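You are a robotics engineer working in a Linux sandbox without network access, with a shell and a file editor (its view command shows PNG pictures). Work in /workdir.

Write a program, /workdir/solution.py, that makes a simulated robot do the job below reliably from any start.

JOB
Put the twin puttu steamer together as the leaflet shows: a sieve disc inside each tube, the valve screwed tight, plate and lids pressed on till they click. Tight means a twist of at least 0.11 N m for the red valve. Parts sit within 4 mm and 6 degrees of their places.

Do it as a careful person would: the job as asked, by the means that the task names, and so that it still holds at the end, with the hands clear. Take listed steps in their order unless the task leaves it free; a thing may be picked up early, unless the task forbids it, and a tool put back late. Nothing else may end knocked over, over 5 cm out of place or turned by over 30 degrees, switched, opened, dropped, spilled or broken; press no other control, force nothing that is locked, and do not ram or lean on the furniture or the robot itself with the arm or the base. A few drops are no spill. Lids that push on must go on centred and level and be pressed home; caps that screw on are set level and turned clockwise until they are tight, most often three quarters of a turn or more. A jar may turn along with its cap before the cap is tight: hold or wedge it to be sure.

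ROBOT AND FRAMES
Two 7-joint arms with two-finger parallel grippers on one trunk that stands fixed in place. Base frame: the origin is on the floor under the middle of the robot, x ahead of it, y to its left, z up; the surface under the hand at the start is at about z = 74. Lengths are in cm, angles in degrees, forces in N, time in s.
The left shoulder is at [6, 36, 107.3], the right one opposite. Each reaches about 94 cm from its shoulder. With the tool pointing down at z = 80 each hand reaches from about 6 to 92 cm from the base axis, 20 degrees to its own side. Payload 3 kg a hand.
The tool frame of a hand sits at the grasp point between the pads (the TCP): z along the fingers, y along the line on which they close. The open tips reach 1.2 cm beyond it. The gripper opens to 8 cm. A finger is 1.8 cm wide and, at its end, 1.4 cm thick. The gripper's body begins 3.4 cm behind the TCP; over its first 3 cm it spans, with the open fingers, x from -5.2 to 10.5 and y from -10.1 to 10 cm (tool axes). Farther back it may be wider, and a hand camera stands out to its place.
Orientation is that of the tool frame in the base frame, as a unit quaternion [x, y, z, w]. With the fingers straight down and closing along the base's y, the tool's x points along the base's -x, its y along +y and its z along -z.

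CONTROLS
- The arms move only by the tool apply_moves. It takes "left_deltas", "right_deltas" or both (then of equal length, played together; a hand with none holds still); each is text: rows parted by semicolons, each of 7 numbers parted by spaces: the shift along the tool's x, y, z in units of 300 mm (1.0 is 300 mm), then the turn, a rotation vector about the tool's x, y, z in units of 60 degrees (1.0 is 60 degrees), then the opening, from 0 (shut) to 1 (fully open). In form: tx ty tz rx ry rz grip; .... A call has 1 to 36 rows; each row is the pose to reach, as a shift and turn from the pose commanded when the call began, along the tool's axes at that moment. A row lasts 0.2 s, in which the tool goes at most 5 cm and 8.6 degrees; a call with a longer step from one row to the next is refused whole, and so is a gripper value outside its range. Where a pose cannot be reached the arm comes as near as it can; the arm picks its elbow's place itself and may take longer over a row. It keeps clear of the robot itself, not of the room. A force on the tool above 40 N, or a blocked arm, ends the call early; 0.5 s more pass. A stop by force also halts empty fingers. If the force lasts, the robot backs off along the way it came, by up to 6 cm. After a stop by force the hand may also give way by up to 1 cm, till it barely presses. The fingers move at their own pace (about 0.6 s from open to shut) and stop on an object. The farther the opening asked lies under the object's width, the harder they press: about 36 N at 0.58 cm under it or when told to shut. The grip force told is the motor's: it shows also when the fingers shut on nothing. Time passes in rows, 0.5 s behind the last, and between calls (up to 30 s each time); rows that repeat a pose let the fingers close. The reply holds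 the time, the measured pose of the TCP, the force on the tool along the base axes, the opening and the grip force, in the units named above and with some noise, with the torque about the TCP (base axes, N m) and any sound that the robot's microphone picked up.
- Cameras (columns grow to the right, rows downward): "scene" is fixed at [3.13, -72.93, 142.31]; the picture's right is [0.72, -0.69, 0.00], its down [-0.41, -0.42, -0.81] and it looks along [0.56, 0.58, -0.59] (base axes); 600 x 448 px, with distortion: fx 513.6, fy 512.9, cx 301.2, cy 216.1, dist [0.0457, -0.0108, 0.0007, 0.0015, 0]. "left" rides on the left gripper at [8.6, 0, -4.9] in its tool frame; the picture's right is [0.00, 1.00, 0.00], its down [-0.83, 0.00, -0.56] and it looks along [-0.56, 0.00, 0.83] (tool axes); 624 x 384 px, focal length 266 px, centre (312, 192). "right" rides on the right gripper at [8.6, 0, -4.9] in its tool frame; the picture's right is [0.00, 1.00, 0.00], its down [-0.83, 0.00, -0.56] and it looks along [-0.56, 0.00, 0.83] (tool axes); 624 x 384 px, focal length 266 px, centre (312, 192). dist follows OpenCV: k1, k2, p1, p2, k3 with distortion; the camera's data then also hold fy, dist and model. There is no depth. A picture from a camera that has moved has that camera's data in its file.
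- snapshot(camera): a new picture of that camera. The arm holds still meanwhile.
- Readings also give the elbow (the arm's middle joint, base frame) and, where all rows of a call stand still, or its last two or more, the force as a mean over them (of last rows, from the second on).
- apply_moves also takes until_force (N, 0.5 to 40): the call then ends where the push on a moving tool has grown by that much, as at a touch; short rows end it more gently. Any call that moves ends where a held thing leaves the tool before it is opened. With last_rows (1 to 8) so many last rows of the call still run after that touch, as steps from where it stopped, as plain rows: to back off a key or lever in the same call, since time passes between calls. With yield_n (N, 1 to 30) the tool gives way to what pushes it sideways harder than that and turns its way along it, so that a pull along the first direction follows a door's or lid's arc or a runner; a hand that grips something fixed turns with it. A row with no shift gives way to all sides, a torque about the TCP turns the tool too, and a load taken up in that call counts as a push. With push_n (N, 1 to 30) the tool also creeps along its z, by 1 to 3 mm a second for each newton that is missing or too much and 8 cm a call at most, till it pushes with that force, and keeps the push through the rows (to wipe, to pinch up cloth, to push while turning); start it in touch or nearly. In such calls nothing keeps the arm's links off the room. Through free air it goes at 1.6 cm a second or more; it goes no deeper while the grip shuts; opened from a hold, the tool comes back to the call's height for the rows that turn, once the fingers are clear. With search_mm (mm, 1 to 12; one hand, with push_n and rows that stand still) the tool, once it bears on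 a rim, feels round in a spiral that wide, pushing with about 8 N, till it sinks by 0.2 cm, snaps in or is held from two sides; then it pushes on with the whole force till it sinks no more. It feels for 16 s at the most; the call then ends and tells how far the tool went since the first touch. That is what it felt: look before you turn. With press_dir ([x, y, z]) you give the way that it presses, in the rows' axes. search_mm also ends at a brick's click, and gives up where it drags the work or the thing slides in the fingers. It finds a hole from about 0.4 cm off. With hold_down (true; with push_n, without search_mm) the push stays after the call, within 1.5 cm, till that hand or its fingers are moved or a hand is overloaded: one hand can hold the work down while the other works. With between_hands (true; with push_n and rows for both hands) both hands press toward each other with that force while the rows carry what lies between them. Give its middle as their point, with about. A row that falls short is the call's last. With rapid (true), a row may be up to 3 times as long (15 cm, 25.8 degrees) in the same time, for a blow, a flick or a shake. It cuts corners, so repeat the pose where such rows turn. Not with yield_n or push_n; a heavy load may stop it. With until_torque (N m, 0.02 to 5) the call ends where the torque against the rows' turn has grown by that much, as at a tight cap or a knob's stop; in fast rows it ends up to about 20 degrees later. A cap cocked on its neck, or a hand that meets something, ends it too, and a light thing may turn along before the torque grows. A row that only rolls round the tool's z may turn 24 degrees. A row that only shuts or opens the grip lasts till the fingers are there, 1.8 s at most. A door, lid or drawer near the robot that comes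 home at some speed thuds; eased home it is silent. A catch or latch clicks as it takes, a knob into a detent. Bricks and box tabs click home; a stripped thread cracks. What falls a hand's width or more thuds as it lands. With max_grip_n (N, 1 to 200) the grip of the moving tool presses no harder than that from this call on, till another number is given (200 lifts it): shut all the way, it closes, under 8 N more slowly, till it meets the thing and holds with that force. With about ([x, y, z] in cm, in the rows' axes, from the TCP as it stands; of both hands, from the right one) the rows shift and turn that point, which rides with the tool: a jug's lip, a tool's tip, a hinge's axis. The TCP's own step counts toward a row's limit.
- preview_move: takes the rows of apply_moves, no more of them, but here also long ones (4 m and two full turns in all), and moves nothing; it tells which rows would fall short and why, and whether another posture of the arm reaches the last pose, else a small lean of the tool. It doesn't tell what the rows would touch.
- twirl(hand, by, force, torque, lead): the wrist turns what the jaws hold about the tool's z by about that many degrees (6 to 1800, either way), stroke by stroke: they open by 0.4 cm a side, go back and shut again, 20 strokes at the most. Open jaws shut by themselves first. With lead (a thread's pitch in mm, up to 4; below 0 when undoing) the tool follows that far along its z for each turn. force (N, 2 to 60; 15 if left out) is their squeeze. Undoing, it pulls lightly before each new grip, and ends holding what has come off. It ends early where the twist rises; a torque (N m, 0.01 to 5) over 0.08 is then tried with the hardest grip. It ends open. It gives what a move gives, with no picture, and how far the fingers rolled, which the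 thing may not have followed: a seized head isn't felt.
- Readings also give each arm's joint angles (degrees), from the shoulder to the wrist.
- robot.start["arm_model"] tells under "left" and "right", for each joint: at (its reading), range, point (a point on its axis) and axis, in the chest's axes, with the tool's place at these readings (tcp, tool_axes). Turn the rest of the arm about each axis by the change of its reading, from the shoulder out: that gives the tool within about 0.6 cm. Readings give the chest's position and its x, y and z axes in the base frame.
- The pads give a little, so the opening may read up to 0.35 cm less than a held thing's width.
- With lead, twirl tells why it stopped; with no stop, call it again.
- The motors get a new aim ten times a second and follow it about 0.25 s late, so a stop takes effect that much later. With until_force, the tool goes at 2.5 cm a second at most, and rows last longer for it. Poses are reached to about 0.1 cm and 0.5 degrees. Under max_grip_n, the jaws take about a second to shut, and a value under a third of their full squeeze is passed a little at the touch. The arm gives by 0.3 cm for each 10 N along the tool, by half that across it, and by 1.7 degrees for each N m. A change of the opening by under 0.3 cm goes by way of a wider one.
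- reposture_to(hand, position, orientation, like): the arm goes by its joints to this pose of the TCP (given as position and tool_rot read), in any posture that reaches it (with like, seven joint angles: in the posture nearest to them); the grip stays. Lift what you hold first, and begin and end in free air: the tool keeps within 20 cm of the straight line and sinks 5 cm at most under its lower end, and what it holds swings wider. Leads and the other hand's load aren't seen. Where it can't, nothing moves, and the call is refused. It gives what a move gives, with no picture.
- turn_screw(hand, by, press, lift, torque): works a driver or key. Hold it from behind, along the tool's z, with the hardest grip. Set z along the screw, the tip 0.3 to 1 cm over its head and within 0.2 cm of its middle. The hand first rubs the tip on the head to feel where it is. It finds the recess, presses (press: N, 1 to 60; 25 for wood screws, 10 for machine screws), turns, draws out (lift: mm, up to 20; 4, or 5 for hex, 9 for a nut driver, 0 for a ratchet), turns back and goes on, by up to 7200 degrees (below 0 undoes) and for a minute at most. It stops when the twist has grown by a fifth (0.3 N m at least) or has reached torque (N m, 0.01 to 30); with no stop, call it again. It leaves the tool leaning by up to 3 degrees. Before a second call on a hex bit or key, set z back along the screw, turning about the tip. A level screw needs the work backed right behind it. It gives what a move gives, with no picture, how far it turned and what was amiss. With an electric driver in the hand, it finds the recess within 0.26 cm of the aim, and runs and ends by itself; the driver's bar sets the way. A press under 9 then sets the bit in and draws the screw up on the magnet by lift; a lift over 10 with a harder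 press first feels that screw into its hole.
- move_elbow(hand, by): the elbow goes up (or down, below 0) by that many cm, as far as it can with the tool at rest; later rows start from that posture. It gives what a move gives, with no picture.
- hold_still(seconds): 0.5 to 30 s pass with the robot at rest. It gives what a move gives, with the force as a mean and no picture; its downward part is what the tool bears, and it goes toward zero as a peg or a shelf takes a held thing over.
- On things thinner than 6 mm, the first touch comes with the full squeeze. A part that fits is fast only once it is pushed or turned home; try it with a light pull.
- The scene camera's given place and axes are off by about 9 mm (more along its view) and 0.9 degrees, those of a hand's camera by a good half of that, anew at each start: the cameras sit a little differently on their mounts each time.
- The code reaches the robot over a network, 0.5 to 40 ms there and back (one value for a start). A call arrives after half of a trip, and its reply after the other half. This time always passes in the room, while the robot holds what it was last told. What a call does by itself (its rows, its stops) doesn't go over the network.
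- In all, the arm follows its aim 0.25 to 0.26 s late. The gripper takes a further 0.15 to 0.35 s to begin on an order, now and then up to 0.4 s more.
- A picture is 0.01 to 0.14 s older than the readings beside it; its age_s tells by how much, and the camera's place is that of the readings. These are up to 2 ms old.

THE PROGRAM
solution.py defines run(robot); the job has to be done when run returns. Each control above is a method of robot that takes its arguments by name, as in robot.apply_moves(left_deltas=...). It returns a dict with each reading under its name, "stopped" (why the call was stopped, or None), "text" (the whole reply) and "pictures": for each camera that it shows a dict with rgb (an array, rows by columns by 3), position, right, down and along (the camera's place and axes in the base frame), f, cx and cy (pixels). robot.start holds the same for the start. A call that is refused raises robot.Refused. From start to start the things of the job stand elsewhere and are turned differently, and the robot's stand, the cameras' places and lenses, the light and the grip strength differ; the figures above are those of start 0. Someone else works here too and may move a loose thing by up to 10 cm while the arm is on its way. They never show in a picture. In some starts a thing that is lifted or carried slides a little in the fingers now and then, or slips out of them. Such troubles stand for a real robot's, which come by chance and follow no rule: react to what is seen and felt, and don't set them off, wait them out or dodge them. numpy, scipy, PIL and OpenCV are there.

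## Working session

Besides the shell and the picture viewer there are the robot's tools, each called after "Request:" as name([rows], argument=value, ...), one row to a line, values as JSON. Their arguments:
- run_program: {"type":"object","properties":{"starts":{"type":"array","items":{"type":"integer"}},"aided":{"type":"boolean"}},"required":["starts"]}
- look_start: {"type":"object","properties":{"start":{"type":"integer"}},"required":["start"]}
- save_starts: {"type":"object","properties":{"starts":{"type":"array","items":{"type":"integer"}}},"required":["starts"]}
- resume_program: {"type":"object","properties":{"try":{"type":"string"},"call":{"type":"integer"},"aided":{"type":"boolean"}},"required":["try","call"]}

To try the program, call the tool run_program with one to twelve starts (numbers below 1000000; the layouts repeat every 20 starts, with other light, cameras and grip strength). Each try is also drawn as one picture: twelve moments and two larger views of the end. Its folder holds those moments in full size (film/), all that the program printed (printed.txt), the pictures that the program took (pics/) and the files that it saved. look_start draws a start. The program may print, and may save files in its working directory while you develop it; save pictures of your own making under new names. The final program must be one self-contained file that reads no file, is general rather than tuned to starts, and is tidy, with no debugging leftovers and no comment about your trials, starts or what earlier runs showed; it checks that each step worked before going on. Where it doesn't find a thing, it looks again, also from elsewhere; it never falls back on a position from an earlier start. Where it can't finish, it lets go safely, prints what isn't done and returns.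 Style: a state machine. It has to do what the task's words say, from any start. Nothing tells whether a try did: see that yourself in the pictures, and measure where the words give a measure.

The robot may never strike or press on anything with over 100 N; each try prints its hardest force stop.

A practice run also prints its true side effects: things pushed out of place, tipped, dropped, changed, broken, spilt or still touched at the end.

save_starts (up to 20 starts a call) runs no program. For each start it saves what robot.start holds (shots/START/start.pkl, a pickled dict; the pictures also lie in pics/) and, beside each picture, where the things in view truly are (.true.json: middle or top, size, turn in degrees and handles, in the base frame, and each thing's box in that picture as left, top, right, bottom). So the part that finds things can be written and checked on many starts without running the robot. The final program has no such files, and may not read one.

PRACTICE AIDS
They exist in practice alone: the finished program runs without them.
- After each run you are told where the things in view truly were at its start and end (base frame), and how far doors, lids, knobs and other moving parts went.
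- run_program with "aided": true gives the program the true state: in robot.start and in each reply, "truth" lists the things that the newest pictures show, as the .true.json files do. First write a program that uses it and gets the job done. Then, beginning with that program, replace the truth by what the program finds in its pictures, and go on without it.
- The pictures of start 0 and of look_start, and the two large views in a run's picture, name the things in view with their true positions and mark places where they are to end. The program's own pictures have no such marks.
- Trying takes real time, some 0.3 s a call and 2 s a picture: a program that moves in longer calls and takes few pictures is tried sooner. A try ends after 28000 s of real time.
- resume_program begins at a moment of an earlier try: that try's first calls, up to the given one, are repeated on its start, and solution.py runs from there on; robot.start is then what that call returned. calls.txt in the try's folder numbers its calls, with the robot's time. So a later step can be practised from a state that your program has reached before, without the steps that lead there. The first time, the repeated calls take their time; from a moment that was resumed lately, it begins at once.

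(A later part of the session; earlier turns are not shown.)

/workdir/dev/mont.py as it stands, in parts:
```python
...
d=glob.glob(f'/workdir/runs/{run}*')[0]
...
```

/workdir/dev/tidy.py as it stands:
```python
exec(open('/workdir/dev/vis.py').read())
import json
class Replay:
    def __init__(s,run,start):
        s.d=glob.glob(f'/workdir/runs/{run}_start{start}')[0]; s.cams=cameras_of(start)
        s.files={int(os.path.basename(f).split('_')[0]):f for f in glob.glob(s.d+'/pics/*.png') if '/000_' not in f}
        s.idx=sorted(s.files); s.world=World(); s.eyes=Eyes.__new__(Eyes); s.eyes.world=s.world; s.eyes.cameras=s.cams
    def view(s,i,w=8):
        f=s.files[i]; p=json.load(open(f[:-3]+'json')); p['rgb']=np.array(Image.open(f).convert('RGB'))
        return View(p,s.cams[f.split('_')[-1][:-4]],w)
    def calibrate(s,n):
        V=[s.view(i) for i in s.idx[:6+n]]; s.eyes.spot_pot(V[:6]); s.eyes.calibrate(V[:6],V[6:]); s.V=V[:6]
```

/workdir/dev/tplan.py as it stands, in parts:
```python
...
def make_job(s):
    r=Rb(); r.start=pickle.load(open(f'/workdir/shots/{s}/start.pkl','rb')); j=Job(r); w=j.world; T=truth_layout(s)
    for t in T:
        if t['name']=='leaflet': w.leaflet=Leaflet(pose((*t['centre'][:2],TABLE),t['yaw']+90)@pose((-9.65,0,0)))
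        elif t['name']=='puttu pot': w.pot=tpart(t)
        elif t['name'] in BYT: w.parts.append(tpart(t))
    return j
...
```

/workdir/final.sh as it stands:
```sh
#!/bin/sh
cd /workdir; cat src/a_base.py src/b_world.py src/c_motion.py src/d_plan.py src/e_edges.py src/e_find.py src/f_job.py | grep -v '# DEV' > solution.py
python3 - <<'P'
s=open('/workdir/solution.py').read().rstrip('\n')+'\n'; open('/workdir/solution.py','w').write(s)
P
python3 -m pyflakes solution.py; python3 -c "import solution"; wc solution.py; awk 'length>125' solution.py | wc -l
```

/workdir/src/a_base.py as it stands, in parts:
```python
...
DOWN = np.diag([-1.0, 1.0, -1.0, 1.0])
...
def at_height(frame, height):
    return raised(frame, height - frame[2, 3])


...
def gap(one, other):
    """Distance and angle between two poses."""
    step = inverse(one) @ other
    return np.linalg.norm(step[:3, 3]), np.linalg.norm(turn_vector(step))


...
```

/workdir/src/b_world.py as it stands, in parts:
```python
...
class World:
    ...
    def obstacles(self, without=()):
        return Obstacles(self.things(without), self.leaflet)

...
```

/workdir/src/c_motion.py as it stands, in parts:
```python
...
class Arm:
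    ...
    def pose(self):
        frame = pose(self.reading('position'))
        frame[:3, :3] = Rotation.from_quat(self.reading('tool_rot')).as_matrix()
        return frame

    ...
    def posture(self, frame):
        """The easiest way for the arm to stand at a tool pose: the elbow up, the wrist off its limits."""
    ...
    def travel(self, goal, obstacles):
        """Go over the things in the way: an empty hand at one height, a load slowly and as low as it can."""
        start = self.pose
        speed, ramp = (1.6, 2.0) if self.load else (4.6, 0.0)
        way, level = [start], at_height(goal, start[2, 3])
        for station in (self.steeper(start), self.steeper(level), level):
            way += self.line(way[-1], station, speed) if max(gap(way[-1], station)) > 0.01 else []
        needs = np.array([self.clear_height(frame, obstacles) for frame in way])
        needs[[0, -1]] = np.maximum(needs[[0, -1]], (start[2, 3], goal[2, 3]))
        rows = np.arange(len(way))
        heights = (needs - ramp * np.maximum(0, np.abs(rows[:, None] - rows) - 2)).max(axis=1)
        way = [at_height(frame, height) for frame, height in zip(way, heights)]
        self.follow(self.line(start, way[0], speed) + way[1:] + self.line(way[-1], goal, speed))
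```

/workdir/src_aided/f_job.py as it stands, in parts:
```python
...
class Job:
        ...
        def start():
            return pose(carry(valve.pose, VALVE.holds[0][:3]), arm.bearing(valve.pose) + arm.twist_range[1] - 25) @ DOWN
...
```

```bash
cd /workdir && python3 - <<'E'
def sub(f,a,b):
    s=open(f).read(); assert s.count(a)==1,(f,a,s.count(a)); open(f,'w').write(s.replace(a,b))
M='src/c_motion.py'
sub(M,"""        needs[[0, -1]] = np.maximum(needs[[0, -1]], (start[2, 3], goal[2, 3]))
""","""        within_reach = start[2, 3]
        while within_reach > goal[2, 3] and self.posture(at_height(goal, within_reach)).strain == math.inf:
            within_reach -= 1
        needs[[0, -1]] = np.maximum(needs[[0, -1]], (within_reach, goal[2, 3]))
""")
E
cat > dev/t56.py <<'E'
import pickle,glob,numpy as np,collections
C=collections.Counter()
for f in sorted(glob.glob('runs/0[34]*/log.pkl')):
    L=pickle.load(open(f,'rb'))
    for i,e in enumerate(L):
        r=e['r']; k=[k for k in r if 'out of reach' in k]
        if k:
            a=k[0].split()[0]; C[e['state']]+=1
            print(f[5:-8],i+1,e['state'],a,r[a+'_position'],r[a+'_joint angles'])
print(C)
E
python3 dev/t56.py | tail -30; python3 - <<'E'
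import sys; sys.argv=sys.argv[:1]
exec(open('/workdir/dev/tplan.py').read())
j=make_job(2); a=j.arms[0]
for x in (80,82.2,84,85):
    print(x,[z for z in range(113,84,-1) if a.posture(pose((x,31.7,z))@DOWN).strain<math.inf][:1])
a.follow=lambda fr: print(np.round([f[:3,3] for f in fr],1).tolist(), max(gap(p,q)[0] for p,q in zip([a.pose]+fr,fr)))
a.travel(pose((82.2,31.7,84.9))@DOWN,j.world.obstacles())
E
```

```text
030_start218 91 take_stock left [74.55, 32.28, 112.27] [3.9, 55.6, 9.3, 22.6, -17.0, 120.1, -26.7]
030_start218 99 take_stock right [74.39, -31.94, 112.48] [-3.5, 55.5, 35.9, 26.5, -37.1, 120.8, -22.2]
031_start219 50 examine right [77.48, -26.86, 112.48] [0.4, 56.0, 18.5, 23.2, -8.0, 110.7, 39.4]
031_start219 52 examine right [77.43, -27.06, 112.39] [-0.2, 54.1, 18.3, 26.8, -8.0, 109.4, 36.4]
034_start220 131 leave_valve right [53.3, -18.75, 105.98] [-49.7, 98.8, 119.6, 120.9, -81.7, 119.1, -208.6]
034_start222 149 wedge_pot right [32.19, -19.12, 103.54] [-18.1, -98.7, 59.8, 173.8, 75.9, 78.5, -32.9]
034_start222 165 wedge_pot right [32.07, -19.26, 104.42] [82.1, -84.8, -47.6, 173.9, -71.8, 74.0, 60.8]
034_start222 181 wedge_pot right [31.92, -19.4, 104.54] [82.1, -85.7, -47.2, 173.9, -71.1, 75.0, 60.2]
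036_start220 129 leave_valve right [53.97, -17.18, 91.5] [-56.4, 98.6, 99.5, 127.1, -91.6, 102.9, -208.8]
036_start223 23 calibrate right [64.59, 15.45, 105.96] [39.6, 57.4, 5.2, 31.2, -4.6, 91.6, 74.4]
036_start223 27 calibrate right [70.51, 8.29, 105.62] [34.4, 60.1, -0.3, 26.8, 0.7, 93.0, -73.5]
045_start243 27 calibrate right [69.51, 9.44, 106.13] [30.4, 58.9, 16.9, 29.1, -14.4, 92.8, -49.6]
045_start243 285 examine left [75.32, 13.56, 112.68] [6.9, 58.7, 42.1, 22.5, -30.8, 110.3, 37.6]
045_start243 287 examine left [75.44, 13.51, 112.48] [6.2, 56.2, 38.4, 27.1, -27.5, 107.9, 33.0]
045_start243 333 bring right [63.56, 13.63, 112.7] [36.3, 54.0, 15.5, 27.9, -13.2, 98.6, -25.8]
045_start255 238 examine right [69.76, -1.85, 112.33] [31.3, 52.4, -16.2, 29.8, 19.2, 107.7, 35.2]
045_start255 240 examine right [69.68, -1.97, 112.15] [28.7, 53.9, -7.9, 26.4, 11.8, 109.2, 28.7]
046_start243 23 calibrate right [65.48, 14.59, 106.08] [35.3, 58.9, 16.2, 29.3, -13.5, 92.7, 58.0]
046_start243 27 calibrate right [69.37, 9.22, 106.53] [33.4, 62.0, 9.4, 22.0, -8.6, 96.2, -51.1]
046_start243 174 drag_pot left [81.15, 15.52, 101.04] [7.6, 65.8, 32.9, 26.2, -32.7, 95.4, -38.6]
046_start243 242 examine left [75.84, 13.68, 112.0] [15.6, 52.4, 2.6, 29.8, 2.3, 104.5, 32.4]
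046_start243 244 examine left [75.92, 13.87, 111.99] [15.9, 54.7, 2.1, 25.6, 2.0, 106.4, 30.3]
046_start262 94 approach left [81.68, 31.39, 112.4] [-2.3, 56.1, 21.3, 25.1, -17.4, 100.4, 6.7]
046_start262 109 examine left [77.87, 28.75, 112.09] [-1.8, 53.7, 17.8, 28.2, -7.1, 108.1, 39.1]
046_start262 111 examine left [77.8, 28.87, 111.9] [-0.6, 56.5, 17.1, 22.9, -7.5, 110.7, 36.7]
046_start262 138 approach left [81.59, 30.9, 112.09] [0.1, 55.3, 13.2, 25.9, -10.9, 100.2, -23.2]
046_start262 153 examine left [78.01, 29.07, 112.0] [0.7, 54.4, 9.2, 26.2, -0.4, 108.7, 38.2]
046_start262 155 examine left [77.82, 29.04, 112.05] [0.8, 54.3, 9.3, 26.1, -0.8, 109.2, 35.6]
046_start262 157 approach left [79.99, 30.4, 112.01] [1.5, 56.8, 7.6, 22.1, -3.2, 105.6, 34.5]
Counter({'reach_valve': 24, 'examine': 12, 'calibrate': 5, 'wedge_pot': 3, 'approach': 3, 'take_stock': 2, 'leave_valve': 2, 'bring': 1, 'drag_pot': 1})
80 [113]
82.2 [107]
84 [100]
85 [94]
[[57.0, 27.0, 110.6], [57.0, 27.0, 108.6], [57.0, 27.0, 107.6], [58.4, 27.3, 107.6], [61.2, 27.8, 107.6], [65.4, 28.6, 107.6], [69.6, 29.4, 107.6], [73.8, 30.1, 107.6], [78.0, 30.9, 107.6], [80.8, 31.4, 107.6], [82.2, 31.7, 107.6], [82.2, 31.7, 106.1], [82.2, 31.7, 103.0], [82.2, 31.7, 98.5], [82.2, 31.7, 94.0], [82.2, 31.7, 89.4], [82.2, 31.7, 86.4], [82.2, 31.7, 84.9]] 4.534000000000006
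```

```bash
cd /workdir && python3 dev/t56.py | grep reach_valve | awk '{print $1}' | sort | uniq -c; ./final.sh 2>/dev/null; python3 dev/tidy.py 2>&1 | tail -5; cp solution.py sol_047.py; rm -rf src_047; cp -r src src_047
```

```text
     11 030_start214
     13 030_start217
      1 Counter({'reach_valve':
 1909 10889 92998 solution.py
0
```

Request:
run_program(starts=[136,137,138,139,140,141,142,143,144,145,146,147])

```text
start 136: the program ran to its end; ended at 487 s after 242 calls; force stops 0; side effects: none; picture: runs/047_start136/film.png
truly, at the start (base frame, cm): puttu pot middle [64.0, -6.1, 78.7], turned 0.0 degrees; orange gasket middle [73.1, -27.3, 74.8], turned -90.0 degrees; sieve disc middle [71.1, 16.0, 75.8], turned 117.0 degrees; puttu tube middle [37.9, 1.6, 80.7], turned 17.0 degrees; sieve disc middle [36.0, 38.8, 75.8], turned -174.0 degrees; puttu tube middle [54.9, -23.9, 80.7], turned -152.0 degrees; socket plate middle [51.4, 17.9, 75.8], turned 21.0 degrees; red valve middle [71.3, 31.6, 75.3], turned 136.0 degrees; tube lid middle [58.5, -33.4, 75.5], turned 4.0 degrees; tube lid middle [44.6, -31.7, 75.5], turned -180.0 degrees; leaflet middle [90.6, -5.8, 87.3], turned -90.0 degrees
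truly, at the end (base frame, cm): puttu pot middle [64.2, -6.4, 78.7], turned -3.0 degrees; orange gasket middle [64.3, -6.4, 83.0], turned -78.0 degrees; puttu tube middle [68.0, -6.6, 90.9], turned -32.0 degrees; puttu tube middle [60.4, -6.1, 90.9], turned -140.0 degrees; socket plate middle [64.2, -6.4, 84.4], turned -3.0 degrees; red valve middle [63.9, -12.2, 85.5], turned 72.0 degrees; tube lid middle [60.4, -6.1, 98.3], turned 32.0 degrees; tube lid middle [68.0, -6.6, 98.3], turned -153.0 degrees
The steamer is put together.

start 137: the program ran to its end; ended at 641 s after 309 calls; force stops 0; side effects: none; picture: runs/047_start137/film.png
truly, at the start (base frame, cm): puttu pot middle [45.3, -5.9, 78.7], turned 79.0 degrees; orange gasket middle [75.0, -23.6, 74.8], turned -86.0 degrees; sieve disc middle [63.1, -9.6, 75.8], turned -72.0 degrees; puttu tube middle [50.2, -27.7, 80.7], turned -146.0 degrees; sieve disc middle [70.6, 16.7, 75.8], turned 81.0 degrees; puttu tube middle [72.8, 0.6, 80.7], turned -62.0 degrees; socket plate middle [39.3, 19.8, 75.8], turned 84.0 degrees; red valve middle [71.7, 30.7, 75.3], turned -73.0 degrees; tube lid middle [54.0, -43.8, 75.5], turned -104.0 degrees; tube lid middle [68.7, -39.3, 75.5], turned 178.0 degrees
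truly, at the end (base frame, cm): puttu pot middle [45.2, -6.3, 78.7], turned 77.0 degrees; orange gasket middle [45.2, -6.3, 83.0], turned -53.0 degrees; puttu tube middle [46.1, -2.6, 90.9], turned -115.0 degrees; puttu tube middle [44.3, -10.0, 90.9], turned -122.0 degrees; socket plate middle [45.2, -6.3, 84.4], turned -104.0 degrees; red valve middle [39.5, -4.9, 85.5], turned -127.0 degrees; tube lid middle [44.3, -10.0, 98.3], turned -58.0 degrees; tube lid middle [46.1, -2.6, 98.3], turned -136.0 degrees
bring: the plate has swung in the fingers
bring: the sieve slipped out of the fingers
The steamer is put together.

start 138: the program ran to its end; ended at 677 s after 314 calls; force stops 0; side effects: none; picture: runs/047_start138/film.png
truly, at the start (base frame, cm): puttu pot middle [43.7, -5.0, 78.7], turned 142.0 degrees; orange gasket middle [69.3, -30.8, 74.7], turned -175.0 degrees; sieve disc middle [40.8, 15.6, 75.8], turned 33.0 degrees; puttu tube middle [65.5, -11.0, 80.7], turned -44.0 degrees; sieve disc middle [69.9, 3.5, 75.8], turned 123.0 degrees; puttu tube middle [48.4, -31.2, 80.7], turned 162.0 degrees; socket plate middle [57.0, 20.0, 75.8], turned -90.0 degrees; red valve middle [62.4, 35.7, 75.3], turned -14.0 degrees; tube lid middle [42.3, -42.2, 75.5], turned 14.0 degrees; tube lid middle [52.4, -45.0, 75.5], turned -147.0 degrees
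truly, at the end (base frame, cm): puttu pot middle [43.6, -4.7, 78.7], turned 140.0 degrees; orange gasket middle [43.6, -4.7, 83.0], turned -155.0 degrees; puttu tube middle [40.7, -2.3, 90.9], turned -23.0 degrees; puttu tube middle [46.5, -7.2, 90.9], turned 138.0 degrees; socket plate middle [43.6, -4.7, 84.4], turned 140.0 degrees; red valve middle [47.3, -0.2, 85.5], turned -55.0 degrees; tube lid middle [46.5, -7.2, 98.3], turned 20.0 degrees; tube lid middle [40.7, -2.3, 98.3], turned -81.0 degrees
release: the gasket does not sit in its place
approach: the plate is no longer where it was
The steamer is put together.

start 139: the program ran to its end; ended at 538 s after 272 calls; force stops 0; side effects: none; picture: runs/047_start139/film.png
truly, at the start (base frame, cm): puttu pot middle [53.5, 9.4, 78.7], turned -135.0 degrees; orange gasket middle [86.8, -23.7, 74.7], turned 161.0 degrees; sieve disc middle [62.8, 55.7, 75.8], turned -88.0 degrees; puttu tube middle [53.2, -32.1, 80.7], turned -14.0 degrees; sieve disc middle [77.2, 25.3, 75.8], turned 90.0 degrees; puttu tube middle [75.6, 0.5, 80.7], turned 73.0 degrees; socket plate middle [56.4, 35.4, 75.8], turned -86.0 degrees; red valve middle [68.7, 34.3, 75.3], turned 51.0 degrees; tube lid middle [69.2, -26.0, 75.5], turned 176.0 degrees; tube lid middle [52.0, -16.9, 75.5], turned -3.0 degrees; leaflet middle [95.4, 10.1, 87.3], turned -89.0 degrees
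truly, at the end (base frame, cm): puttu pot middle [53.6, 9.5, 78.7], turned -137.0 degrees; orange gasket middle [53.6, 9.5, 83.0], turned 128.0 degrees; puttu tube middle [56.5, 12.1, 90.9], turned 28.0 degrees; puttu tube middle [50.8, 7.0, 90.9], turned 84.0 degrees; socket plate middle [53.6, 9.5, 84.4], turned 42.0 degrees; red valve middle [57.5, 5.3, 85.5], turned 18.0 degrees; tube lid middle [50.8, 7.0, 98.3], turned -156.0 degrees; tube lid middle [56.5, 12.1, 98.3], turned 9.0 degrees
approach: the sieve is no longer where it was
The steamer is put together.

start 140: the program ran to its end; ended at 679 s after 330 calls; force stops 0; side effects: none; picture: runs/047_start140/film.png
truly, at the start (base frame, cm): puttu pot middle [57.9, -3.6, 78.7], turned 176.0 degrees; orange gasket middle [69.8, -27.9, 74.8], turned -90.0 degrees; sieve disc middle [71.7, 38.9, 75.8], turned -94.0 degrees; puttu tube middle [50.4, -22.9, 80.7], turned -106.0 degrees; sieve disc middle [57.6, 38.2, 75.8], turned 147.0 degrees; puttu tube middle [67.6, -48.1, 80.7], turned -107.0 degrees; socket plate middle [61.4, 20.7, 75.8], turned -63.0 degrees; red valve middle [39.7, 10.1, 75.3], turned 168.0 degrees; tube lid middle [49.6, -35.8, 75.5], turned 179.0 degrees; tube lid middle [52.7, -51.5, 75.5], turned 128.0 degrees; leaflet middle [87.0, -6.3, 87.3], turned -90.0 degrees
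truly, at the end (base frame, cm): puttu pot middle [57.8, -3.8, 78.7], turned 173.0 degrees; orange gasket middle [57.8, -3.8, 83.0], turned -38.0 degrees; puttu tube middle [61.6, -4.2, 90.9], turned -98.0 degrees; puttu tube middle [54.0, -3.3, 90.9], turned -84.0 degrees; socket plate middle [57.8, -3.8, 84.4], turned -7.0 degrees; red valve middle [57.1, -9.5, 85.5], turned 121.0 degrees; tube lid middle [61.6, -4.2, 98.3], turned -158.0 degrees; tube lid middle [54.0, -3.3, 98.3], turned 177.0 degrees
bring: the plate has swung in the fingers
approach: the plate is no longer where it was
bring: the sieve slipped out of the fingers
The steamer is put together.

start 141: the program ran to its end; ended at 501 s after 245 calls; force stops 0; side effects: none; picture: runs/047_start141/film.png
truly, at the start (base frame, cm): puttu pot middle [65.8, -4.5, 78.7], turned -175.0 degrees; orange gasket middle [58.3, -33.8, 74.7], turned 0.0 degrees; sieve disc middle [30.0, 14.0, 75.8], turned 142.0 degrees; puttu tube middle [55.2, -48.2, 80.7], turned 12.0 degrees; sieve disc middle [55.7, 24.5, 75.8], turned -150.0 degrees; puttu tube middle [43.1, -56.3, 80.7], turned 91.0 degrees; socket plate middle [38.6, -4.6, 75.8], turned 90.0 degrees; red valve middle [69.6, 8.9, 75.3], turned 6.0 degrees; tube lid middle [34.3, -26.4, 75.5], turned -142.0 degrees; tube lid middle [63.5, -54.4, 75.5], turned 79.0 degrees
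truly, at the end (base frame, cm): puttu pot middle [65.9, -4.4, 78.7], turned -177.0 degrees; orange gasket middle [66.0, -4.4, 83.0], turned 20.0 degrees; puttu tube middle [62.1, -4.6, 90.9], turned 61.0 degrees; puttu tube middle [69.8, -4.3, 90.9], turned 139.0 degrees; socket plate middle [65.9, -4.4, 84.4], turned 3.0 degrees; red valve middle [66.3, -10.2, 85.5], turned 39.0 degrees; tube lid middle [69.8, -4.3, 98.3], turned 146.0 degrees; tube lid middle [62.1, -4.6, 98.3], turned 127.0 degrees
The steamer is put together.

start 142: the program ran to its end; ended at 585 s after 285 calls; force stops 0; side effects: none; picture: runs/047_start142/film.png
truly, at the start (base frame, cm): puttu pot middle [43.1, -10.2, 78.7], turned 36.0 degrees; orange gasket middle [73.8, -25.2, 74.8], turned -90.0 degrees; sieve disc middle [76.5, -11.2, 75.8], turned 127.0 degrees; puttu tube middle [63.5, 3.7, 80.7], turned -98.0 degrees; sieve disc middle [62.1, 38.0, 75.8], turned -80.0 degrees; puttu tube middle [68.1, -46.0, 80.7], turned 38.0 degrees; socket plate middle [64.6, 20.4, 75.8], turned 88.0 degrees; red valve middle [82.2, 31.7, 75.3], turned 55.0 degrees; tube lid middle [42.4, -38.9, 75.5], turned -56.0 degrees; tube lid middle [53.2, -32.6, 75.5], turned -6.0 degrees; leaflet middle [91.2, -3.7, 87.3], turned -90.0 degrees
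truly, at the end (base frame, cm): puttu pot middle [43.8, -10.3, 78.7], turned 32.0 degrees; orange gasket middle [43.8, -10.3, 83.0], turned -92.0 degrees; puttu tube middle [47.0, -8.3, 90.9], turned -112.0 degrees; puttu tube middle [40.5, -12.2, 90.9], turned 85.0 degrees; socket plate middle [43.8, -10.3, 84.4], turned 31.0 degrees; red valve middle [46.8, -15.3, 85.5], turned 8.0 degrees; tube lid middle [40.5, -12.2, 98.3], turned -24.0 degrees; tube lid middle [47.0, -8.3, 98.3], turned 25.0 degrees
bring: the gasket slipped out of the fingers
The steamer is put together.

start 143: the program ran to its end; ended at 605 s after 287 calls; force stops 0; side effects: none; picture: runs/047_start143/film.png
truly, at the start (base frame, cm): puttu pot middle [69.5, 12.5, 78.7], turned 79.0 degrees; orange gasket middle [79.1, -14.1, 74.8], turned -89.0 degrees; sieve disc middle [51.2, 20.7, 75.8], turned 106.0 degrees; puttu tube middle [64.4, -17.4, 80.7], turned -47.0 degrees; sieve disc middle [83.5, 43.8, 75.8], turned -113.0 degrees; puttu tube middle [76.5, -28.0, 80.7], turned -107.0 degrees; socket plate middle [53.3, 38.6, 75.8], turned -170.0 degrees; red valve middle [68.4, 33.0, 75.3], turned -109.0 degrees; tube lid middle [51.2, -23.9, 75.5], turned -74.0 degrees; tube lid middle [52.0, -33.8, 75.5], turned 138.0 degrees
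truly, at the end (base frame, cm): puttu pot middle [73.8, 1.2, 78.7], turned 82.0 degrees; orange gasket middle [73.9, 1.1, 83.0], turned -6.0 degrees; puttu tube middle [73.2, -2.6, 90.9], turned -40.0 degrees; puttu tube middle [74.4, 4.9, 90.9], turned -71.0 degrees; socket plate middle [73.8, 1.2, 84.4], turned -99.0 degrees; red valve middle [68.1, 2.0, 85.5], turned -133.0 degrees; tube lid middle [74.4, 4.9, 98.3], turned -37.0 degrees; tube lid middle [73.2, -2.6, 98.3], turned 159.0 degrees
bring: the plate has swung in the fingers
The steamer is put together.

start 144: the program ran to its end; ended at 594 s after 292 calls; force stops 0; side effects: none; picture: runs/047_start144/film.png
truly, at the start (base frame, cm): puttu pot middle [63.8, -0.3, 78.7], turned 178.0 degrees; orange gasket middle [73.4, -24.5, 74.8], turned -86.0 degrees; sieve disc middle [83.0, 25.1, 75.8], turned -160.0 degrees; puttu tube middle [40.9, -3.5, 80.7], turned -5.0 degrees; sieve disc middle [42.4, 5.8, 75.8], turned 69.0 degrees; puttu tube middle [58.4, -23.4, 80.7], turned -180.0 degrees; socket plate middle [60.6, 23.1, 75.8], turned 163.0 degrees; red valve middle [54.3, 38.7, 75.3], turned -62.0 degrees; tube lid middle [69.8, -40.2, 75.5], turned 132.0 degrees; tube lid middle [52.9, -39.0, 75.5], turned 160.0 degrees
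truly, at the end (base frame, cm): puttu pot middle [63.8, -0.4, 78.7], turned 176.0 degrees; orange gasket middle [63.8, -0.4, 83.0], turned -73.0 degrees; puttu tube middle [60.0, -0.1, 90.9], turned 6.0 degrees; puttu tube middle [67.7, -0.8, 90.9], turned 176.0 degrees; socket plate middle [63.8, -0.4, 84.4], turned -4.0 degrees; red valve middle [63.4, -6.2, 85.5], turned 2.0 degrees; tube lid middle [67.7, -0.8, 98.3], turned 158.0 degrees; tube lid middle [60.0, -0.1, 98.3], turned -159.0 degrees
bring: the valve slipped out of the fingers
The steamer is put together.

start 145: the program ran to its end; ended at 693 s after 324 calls; force stops 0; side effects: none; picture: runs/047_start145/film.png
truly, at the start (base frame, cm): puttu pot middle [61.8, -13.2, 78.7], turned 87.0 degrees; orange gasket middle [82.7, -26.2, 74.8], turned -89.0 degrees; sieve disc middle [77.0, -10.0, 75.8], turned 13.0 degrees; puttu tube middle [51.7, -46.2, 80.7], turned -33.0 degrees; sieve disc middle [82.9, 13.5, 75.8], turned 163.0 degrees; puttu tube middle [86.1, -46.3, 80.7], turned -93.0 degrees; socket plate middle [49.4, 10.9, 75.8], turned -87.0 degrees; red valve middle [76.6, 21.7, 75.3], turned 38.0 degrees; tube lid middle [42.3, -27.2, 75.5], turned 1.0 degrees; tube lid middle [68.8, -31.1, 75.5], turned -4.0 degrees
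truly, at the end (base frame, cm): puttu pot middle [61.5, -13.8, 78.7], turned 83.0 degrees; orange gasket middle [61.5, -13.8, 83.0], turned -53.0 degrees; puttu tube middle [61.0, -17.6, 90.9], turned 5.0 degrees; puttu tube middle [61.9, -10.0, 90.9], turned -42.0 degrees; socket plate middle [61.5, -13.8, 84.4], turned -98.0 degrees; red valve middle [55.7, -13.0, 85.5], turned 1.0 degrees; tube lid middle [61.0, -17.6, 98.3], turned 8.0 degrees; tube lid middle [61.9, -10.0, 98.3], turned 47.0 degrees
approach: the tube is no longer where it was
bring: the tube slipped out of the fingers
The steamer is put together.

start 146: the program ran to its end; ended at 547 s after 276 calls; force stops 0; side effects: none; picture: runs/047_start146/film.png
truly, at the start (base frame, cm): puttu pot middle [69.2, -7.4, 78.7], turned -98.0 degrees; orange gasket middle [77.4, -33.4, 74.8], turned -88.0 degrees; sieve disc middle [65.8, 23.0, 75.8], turned -34.0 degrees; puttu tube middle [53.0, -17.9, 80.7], turned -154.0 degrees; sieve disc middle [74.0, 11.0, 75.8], turned -91.0 degrees; puttu tube middle [77.2, -49.1, 80.7], turned -89.0 degrees; socket plate middle [45.9, 4.9, 75.8], turned -119.0 degrees; red valve middle [64.6, 10.6, 75.3], turned 46.0 degrees; tube lid middle [35.8, -37.7, 75.5], turned 74.0 degrees; tube lid middle [60.8, -28.2, 75.5], turned 78.0 degrees
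truly, at the end (base frame, cm): puttu pot middle [68.7, -7.8, 78.7], turned -101.0 degrees; orange gasket middle [68.7, -7.8, 83.0], turned -8.0 degrees; puttu tube middle [67.9, -11.4, 90.9], turned -149.0 degrees; puttu tube middle [69.3, -4.1, 90.9], turned -10.0 degrees; socket plate middle [68.7, -7.8, 84.4], turned -101.0 degrees; red valve middle [63.0, -6.7, 85.5], turned 66.0 degrees; tube lid middle [69.3, -4.1, 98.3], turned -161.0 degrees; tube lid middle [67.9, -11.4, 98.3], turned 82.0 degrees
approach: the sieve is no longer where it was
The steamer is put together.

start 147: the program ran to its end; ended at 621 s after 294 calls; force stops 0; side effects: none; picture: runs/047_start147/film.png
truly, at the start (base frame, cm): puttu pot middle [53.6, 2.6, 78.7], turned -17.0 degrees; orange gasket middle [73.6, -21.4, 74.8], turned -87.0 degrees; sieve disc middle [72.4, 1.9, 75.8], turned -138.0 degrees; puttu tube middle [71.7, -35.1, 80.7], turned -72.0 degrees; sieve disc middle [71.1, 30.0, 75.8], turned -27.0 degrees; puttu tube middle [57.8, -31.3, 80.7], turned 107.0 degrees; socket plate middle [85.8, 37.1, 75.8], turned -16.0 degrees; red valve middle [47.5, 18.6, 75.3], turned -105.0 degrees; tube lid middle [47.2, -37.7, 75.5], turned 113.0 degrees; tube lid middle [50.8, -16.6, 75.5], turned 11.0 degrees; leaflet middle [90.0, 0.8, 87.3], turned -87.0 degrees
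truly, at the end (base frame, cm): puttu pot middle [53.4, 3.0, 78.7], turned -20.0 degrees; orange gasket middle [53.4, 2.9, 83.0], turned -42.0 degrees; puttu tube middle [57.0, 1.7, 90.9], turned -32.0 degrees; puttu tube middle [49.8, 4.2, 90.9], turned 103.0 degrees; socket plate middle [53.4, 3.0, 84.4], turned 160.0 degrees; red valve middle [55.3, 8.4, 85.5], turned -80.0 degrees; tube lid middle [57.0, 1.7, 98.3], turned 154.0 degrees; tube lid middle [49.8, 4.2, 98.3], turned -65.0 degrees
bring: the gasket slipped out of the fingers
recover: the right hand was stopped in row 1 (right hand): the held thing left the tool; the commanded pose is now the measured one
bring: the lid slipped out of the fingers
The steamer is put together.
```

```bash
cd /workdir && for d in runs/047_*; do echo "${d:9}: $(tr '\n' '|' < $d/printed.txt)"; done
```

```text
start136: The steamer is put together.|
start137: bring: the plate has swung in the fingers|bring: the sieve slipped out of the fingers|The steamer is put together.|
start138: release: the gasket does not sit in its place|approach: the plate is no longer where it was|The steamer is put together.|
start139: approach: the sieve is no longer where it was|The steamer is put together.|
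start140: bring: the plate has swung in the fingers|approach: the plate is no longer where it was|bring: the sieve slipped out of the fingers|The steamer is put together.|
start141: The steamer is put together.|
start142: bring: the gasket slipped out of the fingers|The steamer is put together.|
start143: bring: the plate has swung in the fingers|The steamer is put together.|
start144: bring: the valve slipped out of the fingers|The steamer is put together.|
start145: approach: the tube is no longer where it was|bring: the tube slipped out of the fingers|The steamer is put together.|
start146: approach: the sieve is no longer where it was|The steamer is put together.|
start147: bring: the gasket slipped out of the fingers|recover: the right hand was stopped in row 1 (right hand): the held thing left the tool; the commanded pose is now the measured one|bring: the lid slipped out of the fingers|The steamer is put together.|
```

View /workdir/runs/047_start143/film.png

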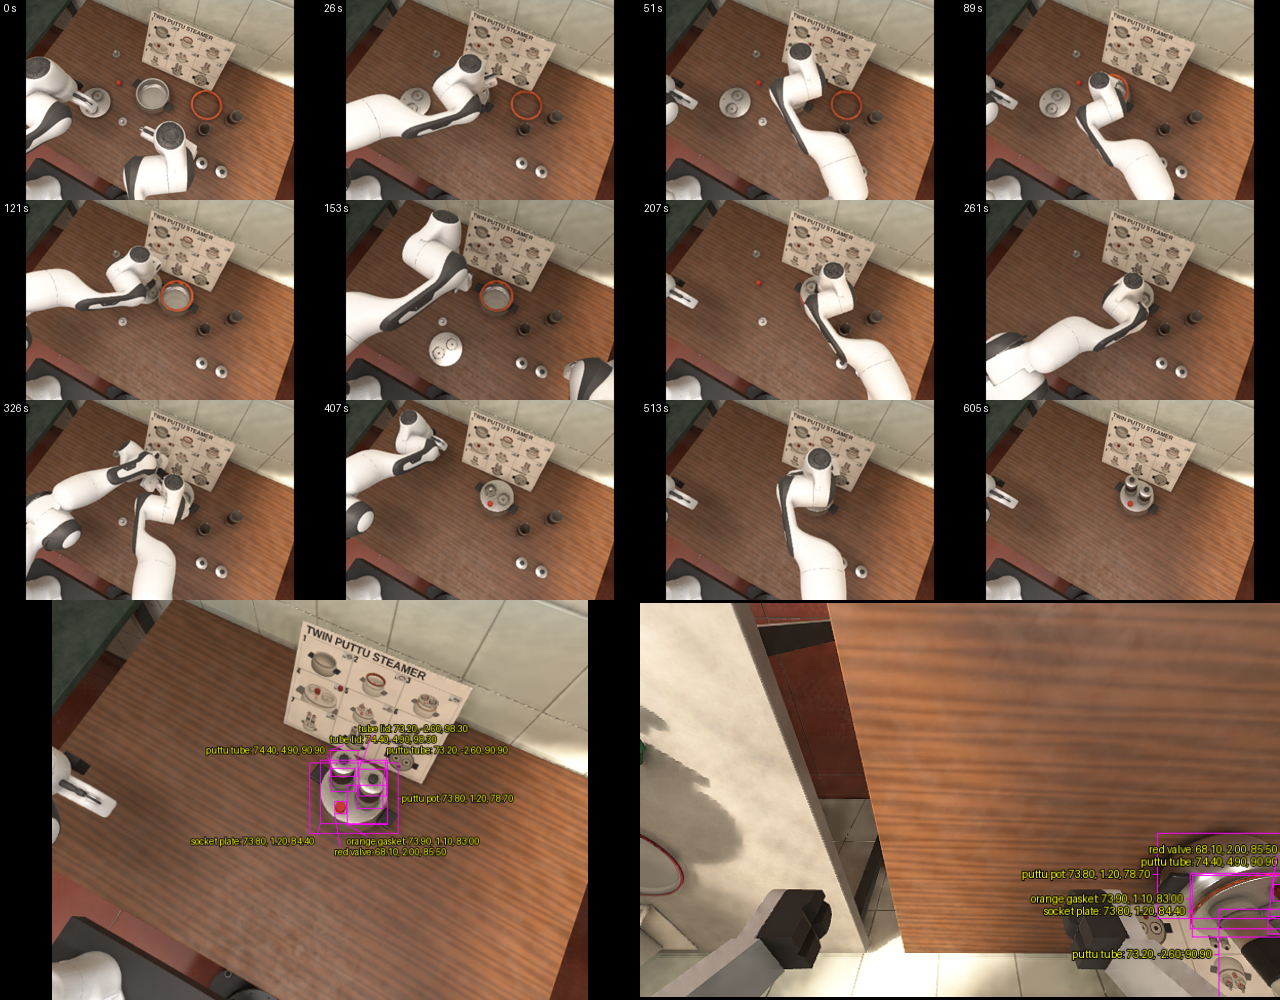

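```bash
cd /workdir && ls runs/047_start143 runs/047_start143/film; ls runs/047_start143/pics | grep png | tr '\n' ' '; cat dev/mont.py
```

```text
runs/047_start143:
calls.txt
film
film.png
pics
printed.txt
solution.py

runs/047_start143/film:
00_0s.png
01_26s.png
02_51s.png
03_89s.png
04_121s.png
05_153s.png
06_207s.png
07_261s.png
08_326s.png
09_407s.png
10_513s.png
11_605s.png
000_left.png 000_right.png 000_scene.png 002_left.png 005_left.png 007_left.png 010_right.png 012_right.png 015_right.png 019_left.png 021_left.png 024_left.png 026_left.png 031_right.png 034_right.png 036_right.png 041_right.png 043_right.png 049_right.png 052_right.png 054_right.png 060_right.png 064_left.png 066_left.png 071_left.png 074_left.png 077_left.png 086_left.png 088_left.png 090_left.png 093_right.png 095_right.png 097_right.png 101_left.png 103_left.png 107_right.png 109_right.png 114_right.png 118_right.png 120_right.png 127_right.png 132_left.png 134_left.png 140_left.png 142_left.png 144_left.png 152_left.png 154_left.png 160_right.png 163_right.png 199_right.png 205_left.png 207_left.png 212_left.png 214_left.png 216_left.png 221_left.png 224_left.png 226_left.png 230_left.png 233_left.png 235_left.png 241_left.png 244_right.png 246_right.png 251_right.png 254_right.png 256_right.png 262_right.png 264_right.png 266_right.png 272_right.png 274_right.png 276_right.png 283_right.png 286_left.png 288_left.png 293_left.png 296_left.png 298_left.png 303_left.png 306_right.png 308_right.png 312_right.png 315_right.png 317_right.png 322_right.png 325_left.png 328_right.png import sys,glob,numpy as np
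from PIL import Image, ImageDraw
# usage: mont.py run out cols scale [crop x0,y0,x1,y1 or -] names...
run,out,cols,scale,crop=sys.argv[1:6]; cols=int(cols); scale=float(scale)
d=glob.glob(f'/workdir/runs/{run}*')[0]
names=sys.argv[6:]
fs=[f for n in names for f in sorted(glob.glob(f'{d}/pics/{n}*.png'))] if names else [f for f in sorted(glob.glob(f'{d}/pics/*.png')) if '/000_' not in f]
ims=[]
for f in fs:
    im=Image.open(f).convert('RGB')
    if crop!='-': im=im.crop([int(v) for v in crop.split(',')])
    im=im.resize((int(im.width*scale),int(im.height*scale)),Image.BICUBIC)
    ImageDraw.Draw(im).text((2,2),f.split('/')[-1][:-4],fill=(255,255,0))
    ims.append(im)
W=max(i.width for i in ims);H=max(i.height for i in ims)
o=Image.new('RGB',(W*cols,H*((len(ims)+cols-1)//cols)))
for k,i in enumerate(ims): o.paste(i,(W*(k%cols),H*(k//cols)))
o.save(f'/workdir/view/{out}.png'); print(len(ims),o.size)
```

```bash
cd /workdir && sed -n 30,58p runs/047_start143/calls.txt | tr '\n' '|'; echo; for n in 041 043 049 052 054 060 064 074; do f=$(ls runs/047_start143/pics/${n}_*.json | grep -v true | head -1); echo $f $(python3 -c "import json,sys; d=json.load(open('$f')); print({k:d[k] for k in d if k in ('position','along','time')})"); done; python3 dev/mont.py 047_start143 m143 3 0.68 - 031 034 036 041 043 049 052 054 060 064 074 077
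```

```text
30 74.9 s apply_moves|31 74.9 s snapshot|32 76.6 s apply_moves|33 76.6 s snapshot|34 78.0 s apply_moves|35 80.1 s apply_moves|36 81.0 s apply_moves|37 83.2 s apply_moves|38 83.2 s snapshot|39 89.3 s apply_moves|40 89.3 s snapshot|41 90.5 s apply_moves|42 90.5 s snapshot|43 92.0 s apply_moves|44 93.5 s apply_moves|45 95.1 s apply_moves|46 97.0 s apply_moves|47 97.0 s snapshot|48 103.0 s apply_moves|49 106.3 s apply_moves|50 106.3 s snapshot|51 108.1 s apply_moves|52 108.1 s snapshot|53 109.5 s apply_moves|54 111.6 s apply_moves|55 114.0 s apply_moves|56 114.0 s snapshot|57 120.7 s apply_moves|58 120.7 s snapshot|
runs/047_start143/pics/041_right.json {'position': [69.01, -9.0, 89.71], 'along': [0.5475, 0.1466, -0.8239]}
runs/047_start143/pics/043_right.json {'position': [68.69, -8.93, 84.17], 'along': [0.5457, 0.1455, -0.8253]}
runs/047_start143/pics/049_right.json {'position': [68.88, -9.13, 80.56], 'along': [0.5424, 0.1503, -0.8265]}
runs/047_start143/pics/052_right.json {'position': [62.53, 3.51, 94.13], 'along': [-0.0414, 0.5617, -0.8263]}
runs/047_start143/pics/054_right.json {'position': [62.54, 3.25, 93.68], 'along': [-0.023, 0.5798, -0.8144]}
runs/047_start143/pics/060_right.json {'position': [62.32, 3.48, 95.77], 'along': [-0.0096, 0.5764, -0.8171]}
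runs/047_start143/pics/064_left.json {'position': [41.39, 36.17, 90.79], 'along': [0.5511, 0.0963, -0.8288]}
runs/047_start143/pics/074_left.json {'position': [72.01, 24.67, 95.84], 'along': [-0.1146, -0.5463, -0.8297]}
12 (1272, 1044)
```

View /workdir/view/m143.png

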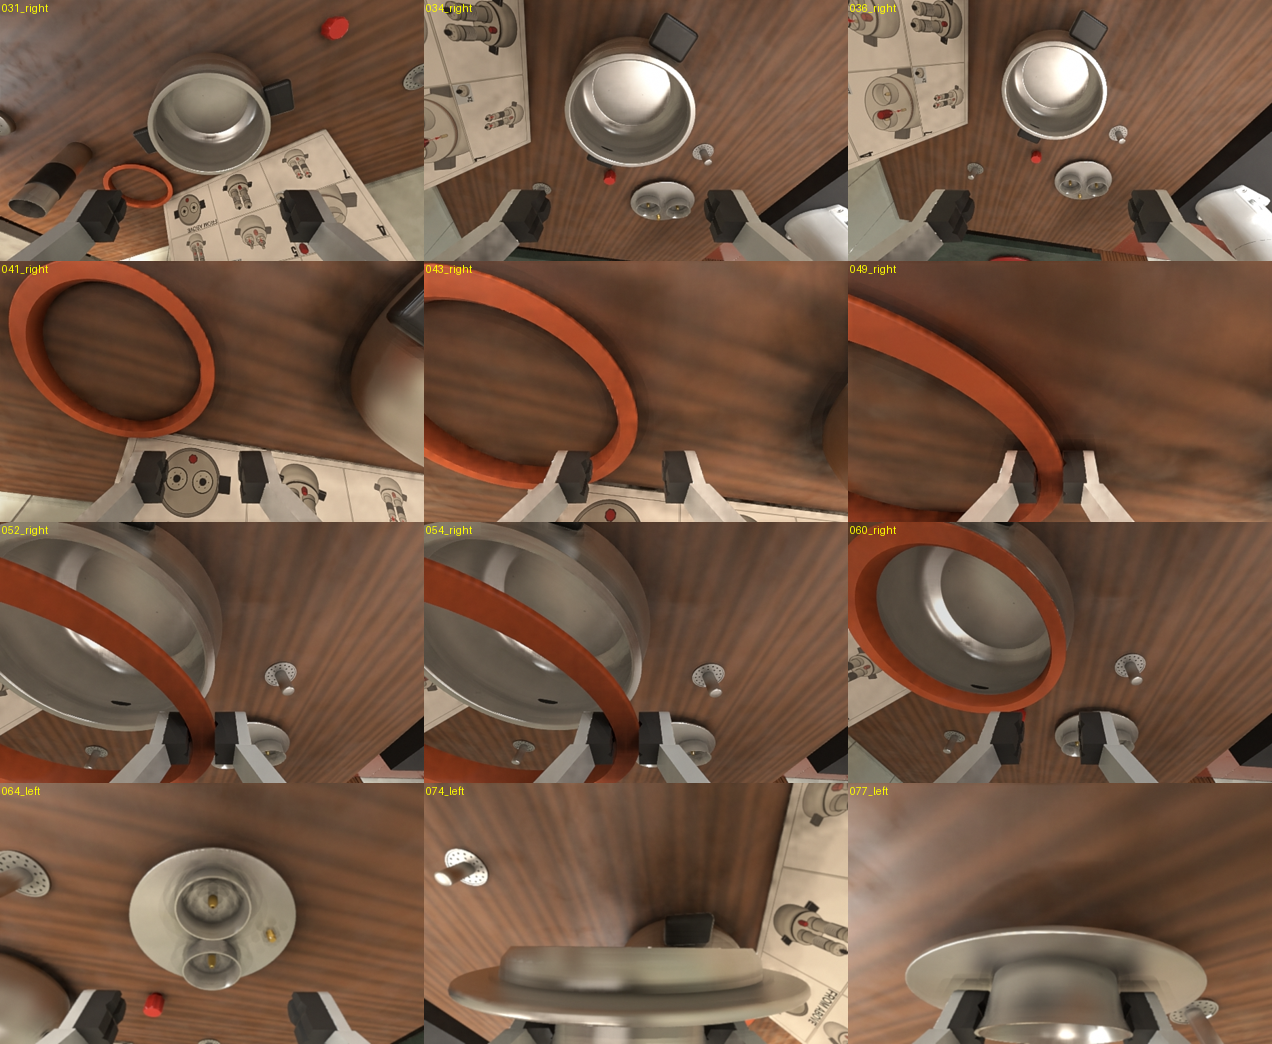

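```bash
cd /workdir && python3 - <<'E'
import json,numpy as np
from PIL import Image,ImageDraw
d='runs/047_start143/pics/'; ims=[]
for n in ('064_left','066_left','074_left'):
    c=json.load(open(d+n+'.json')); im=Image.open(d+n+'.png').convert('RGB'); D=ImageDraw.Draw(im)
    R=np.array([c['right'],c['down'],c['along']])
    for (x,y),col in (((69.5,12.5),(0,255,0)),((73.8,1.2),(0,128,255))):
        for r,z in ((9,76),(9,80),(8.2,83.7)):
            for t in np.linspace(0,6.283,90):
                p=R@(np.array([x+r*np.cos(t),y+r*np.sin(t),z])-c['position'])
                if p[2]>1: u,v=p[:2]/p[2]*c['f']+(c['cx'],c['cy']); D.ellipse((u-1,v-1,u+1,v+1),fill=col)
    ims.append(im)
f=Image.open('runs/047_start143/film/04_121s.png').convert('RGB'); ims.append(f.resize((514,384)))
o=Image.new('RGB',(1248,768))
for k,i in enumerate(ims): o.paste(i,(624*(k%2),384*(k//2)))
o.save('view/m143b.png')
E
```

```text
(no output)
```

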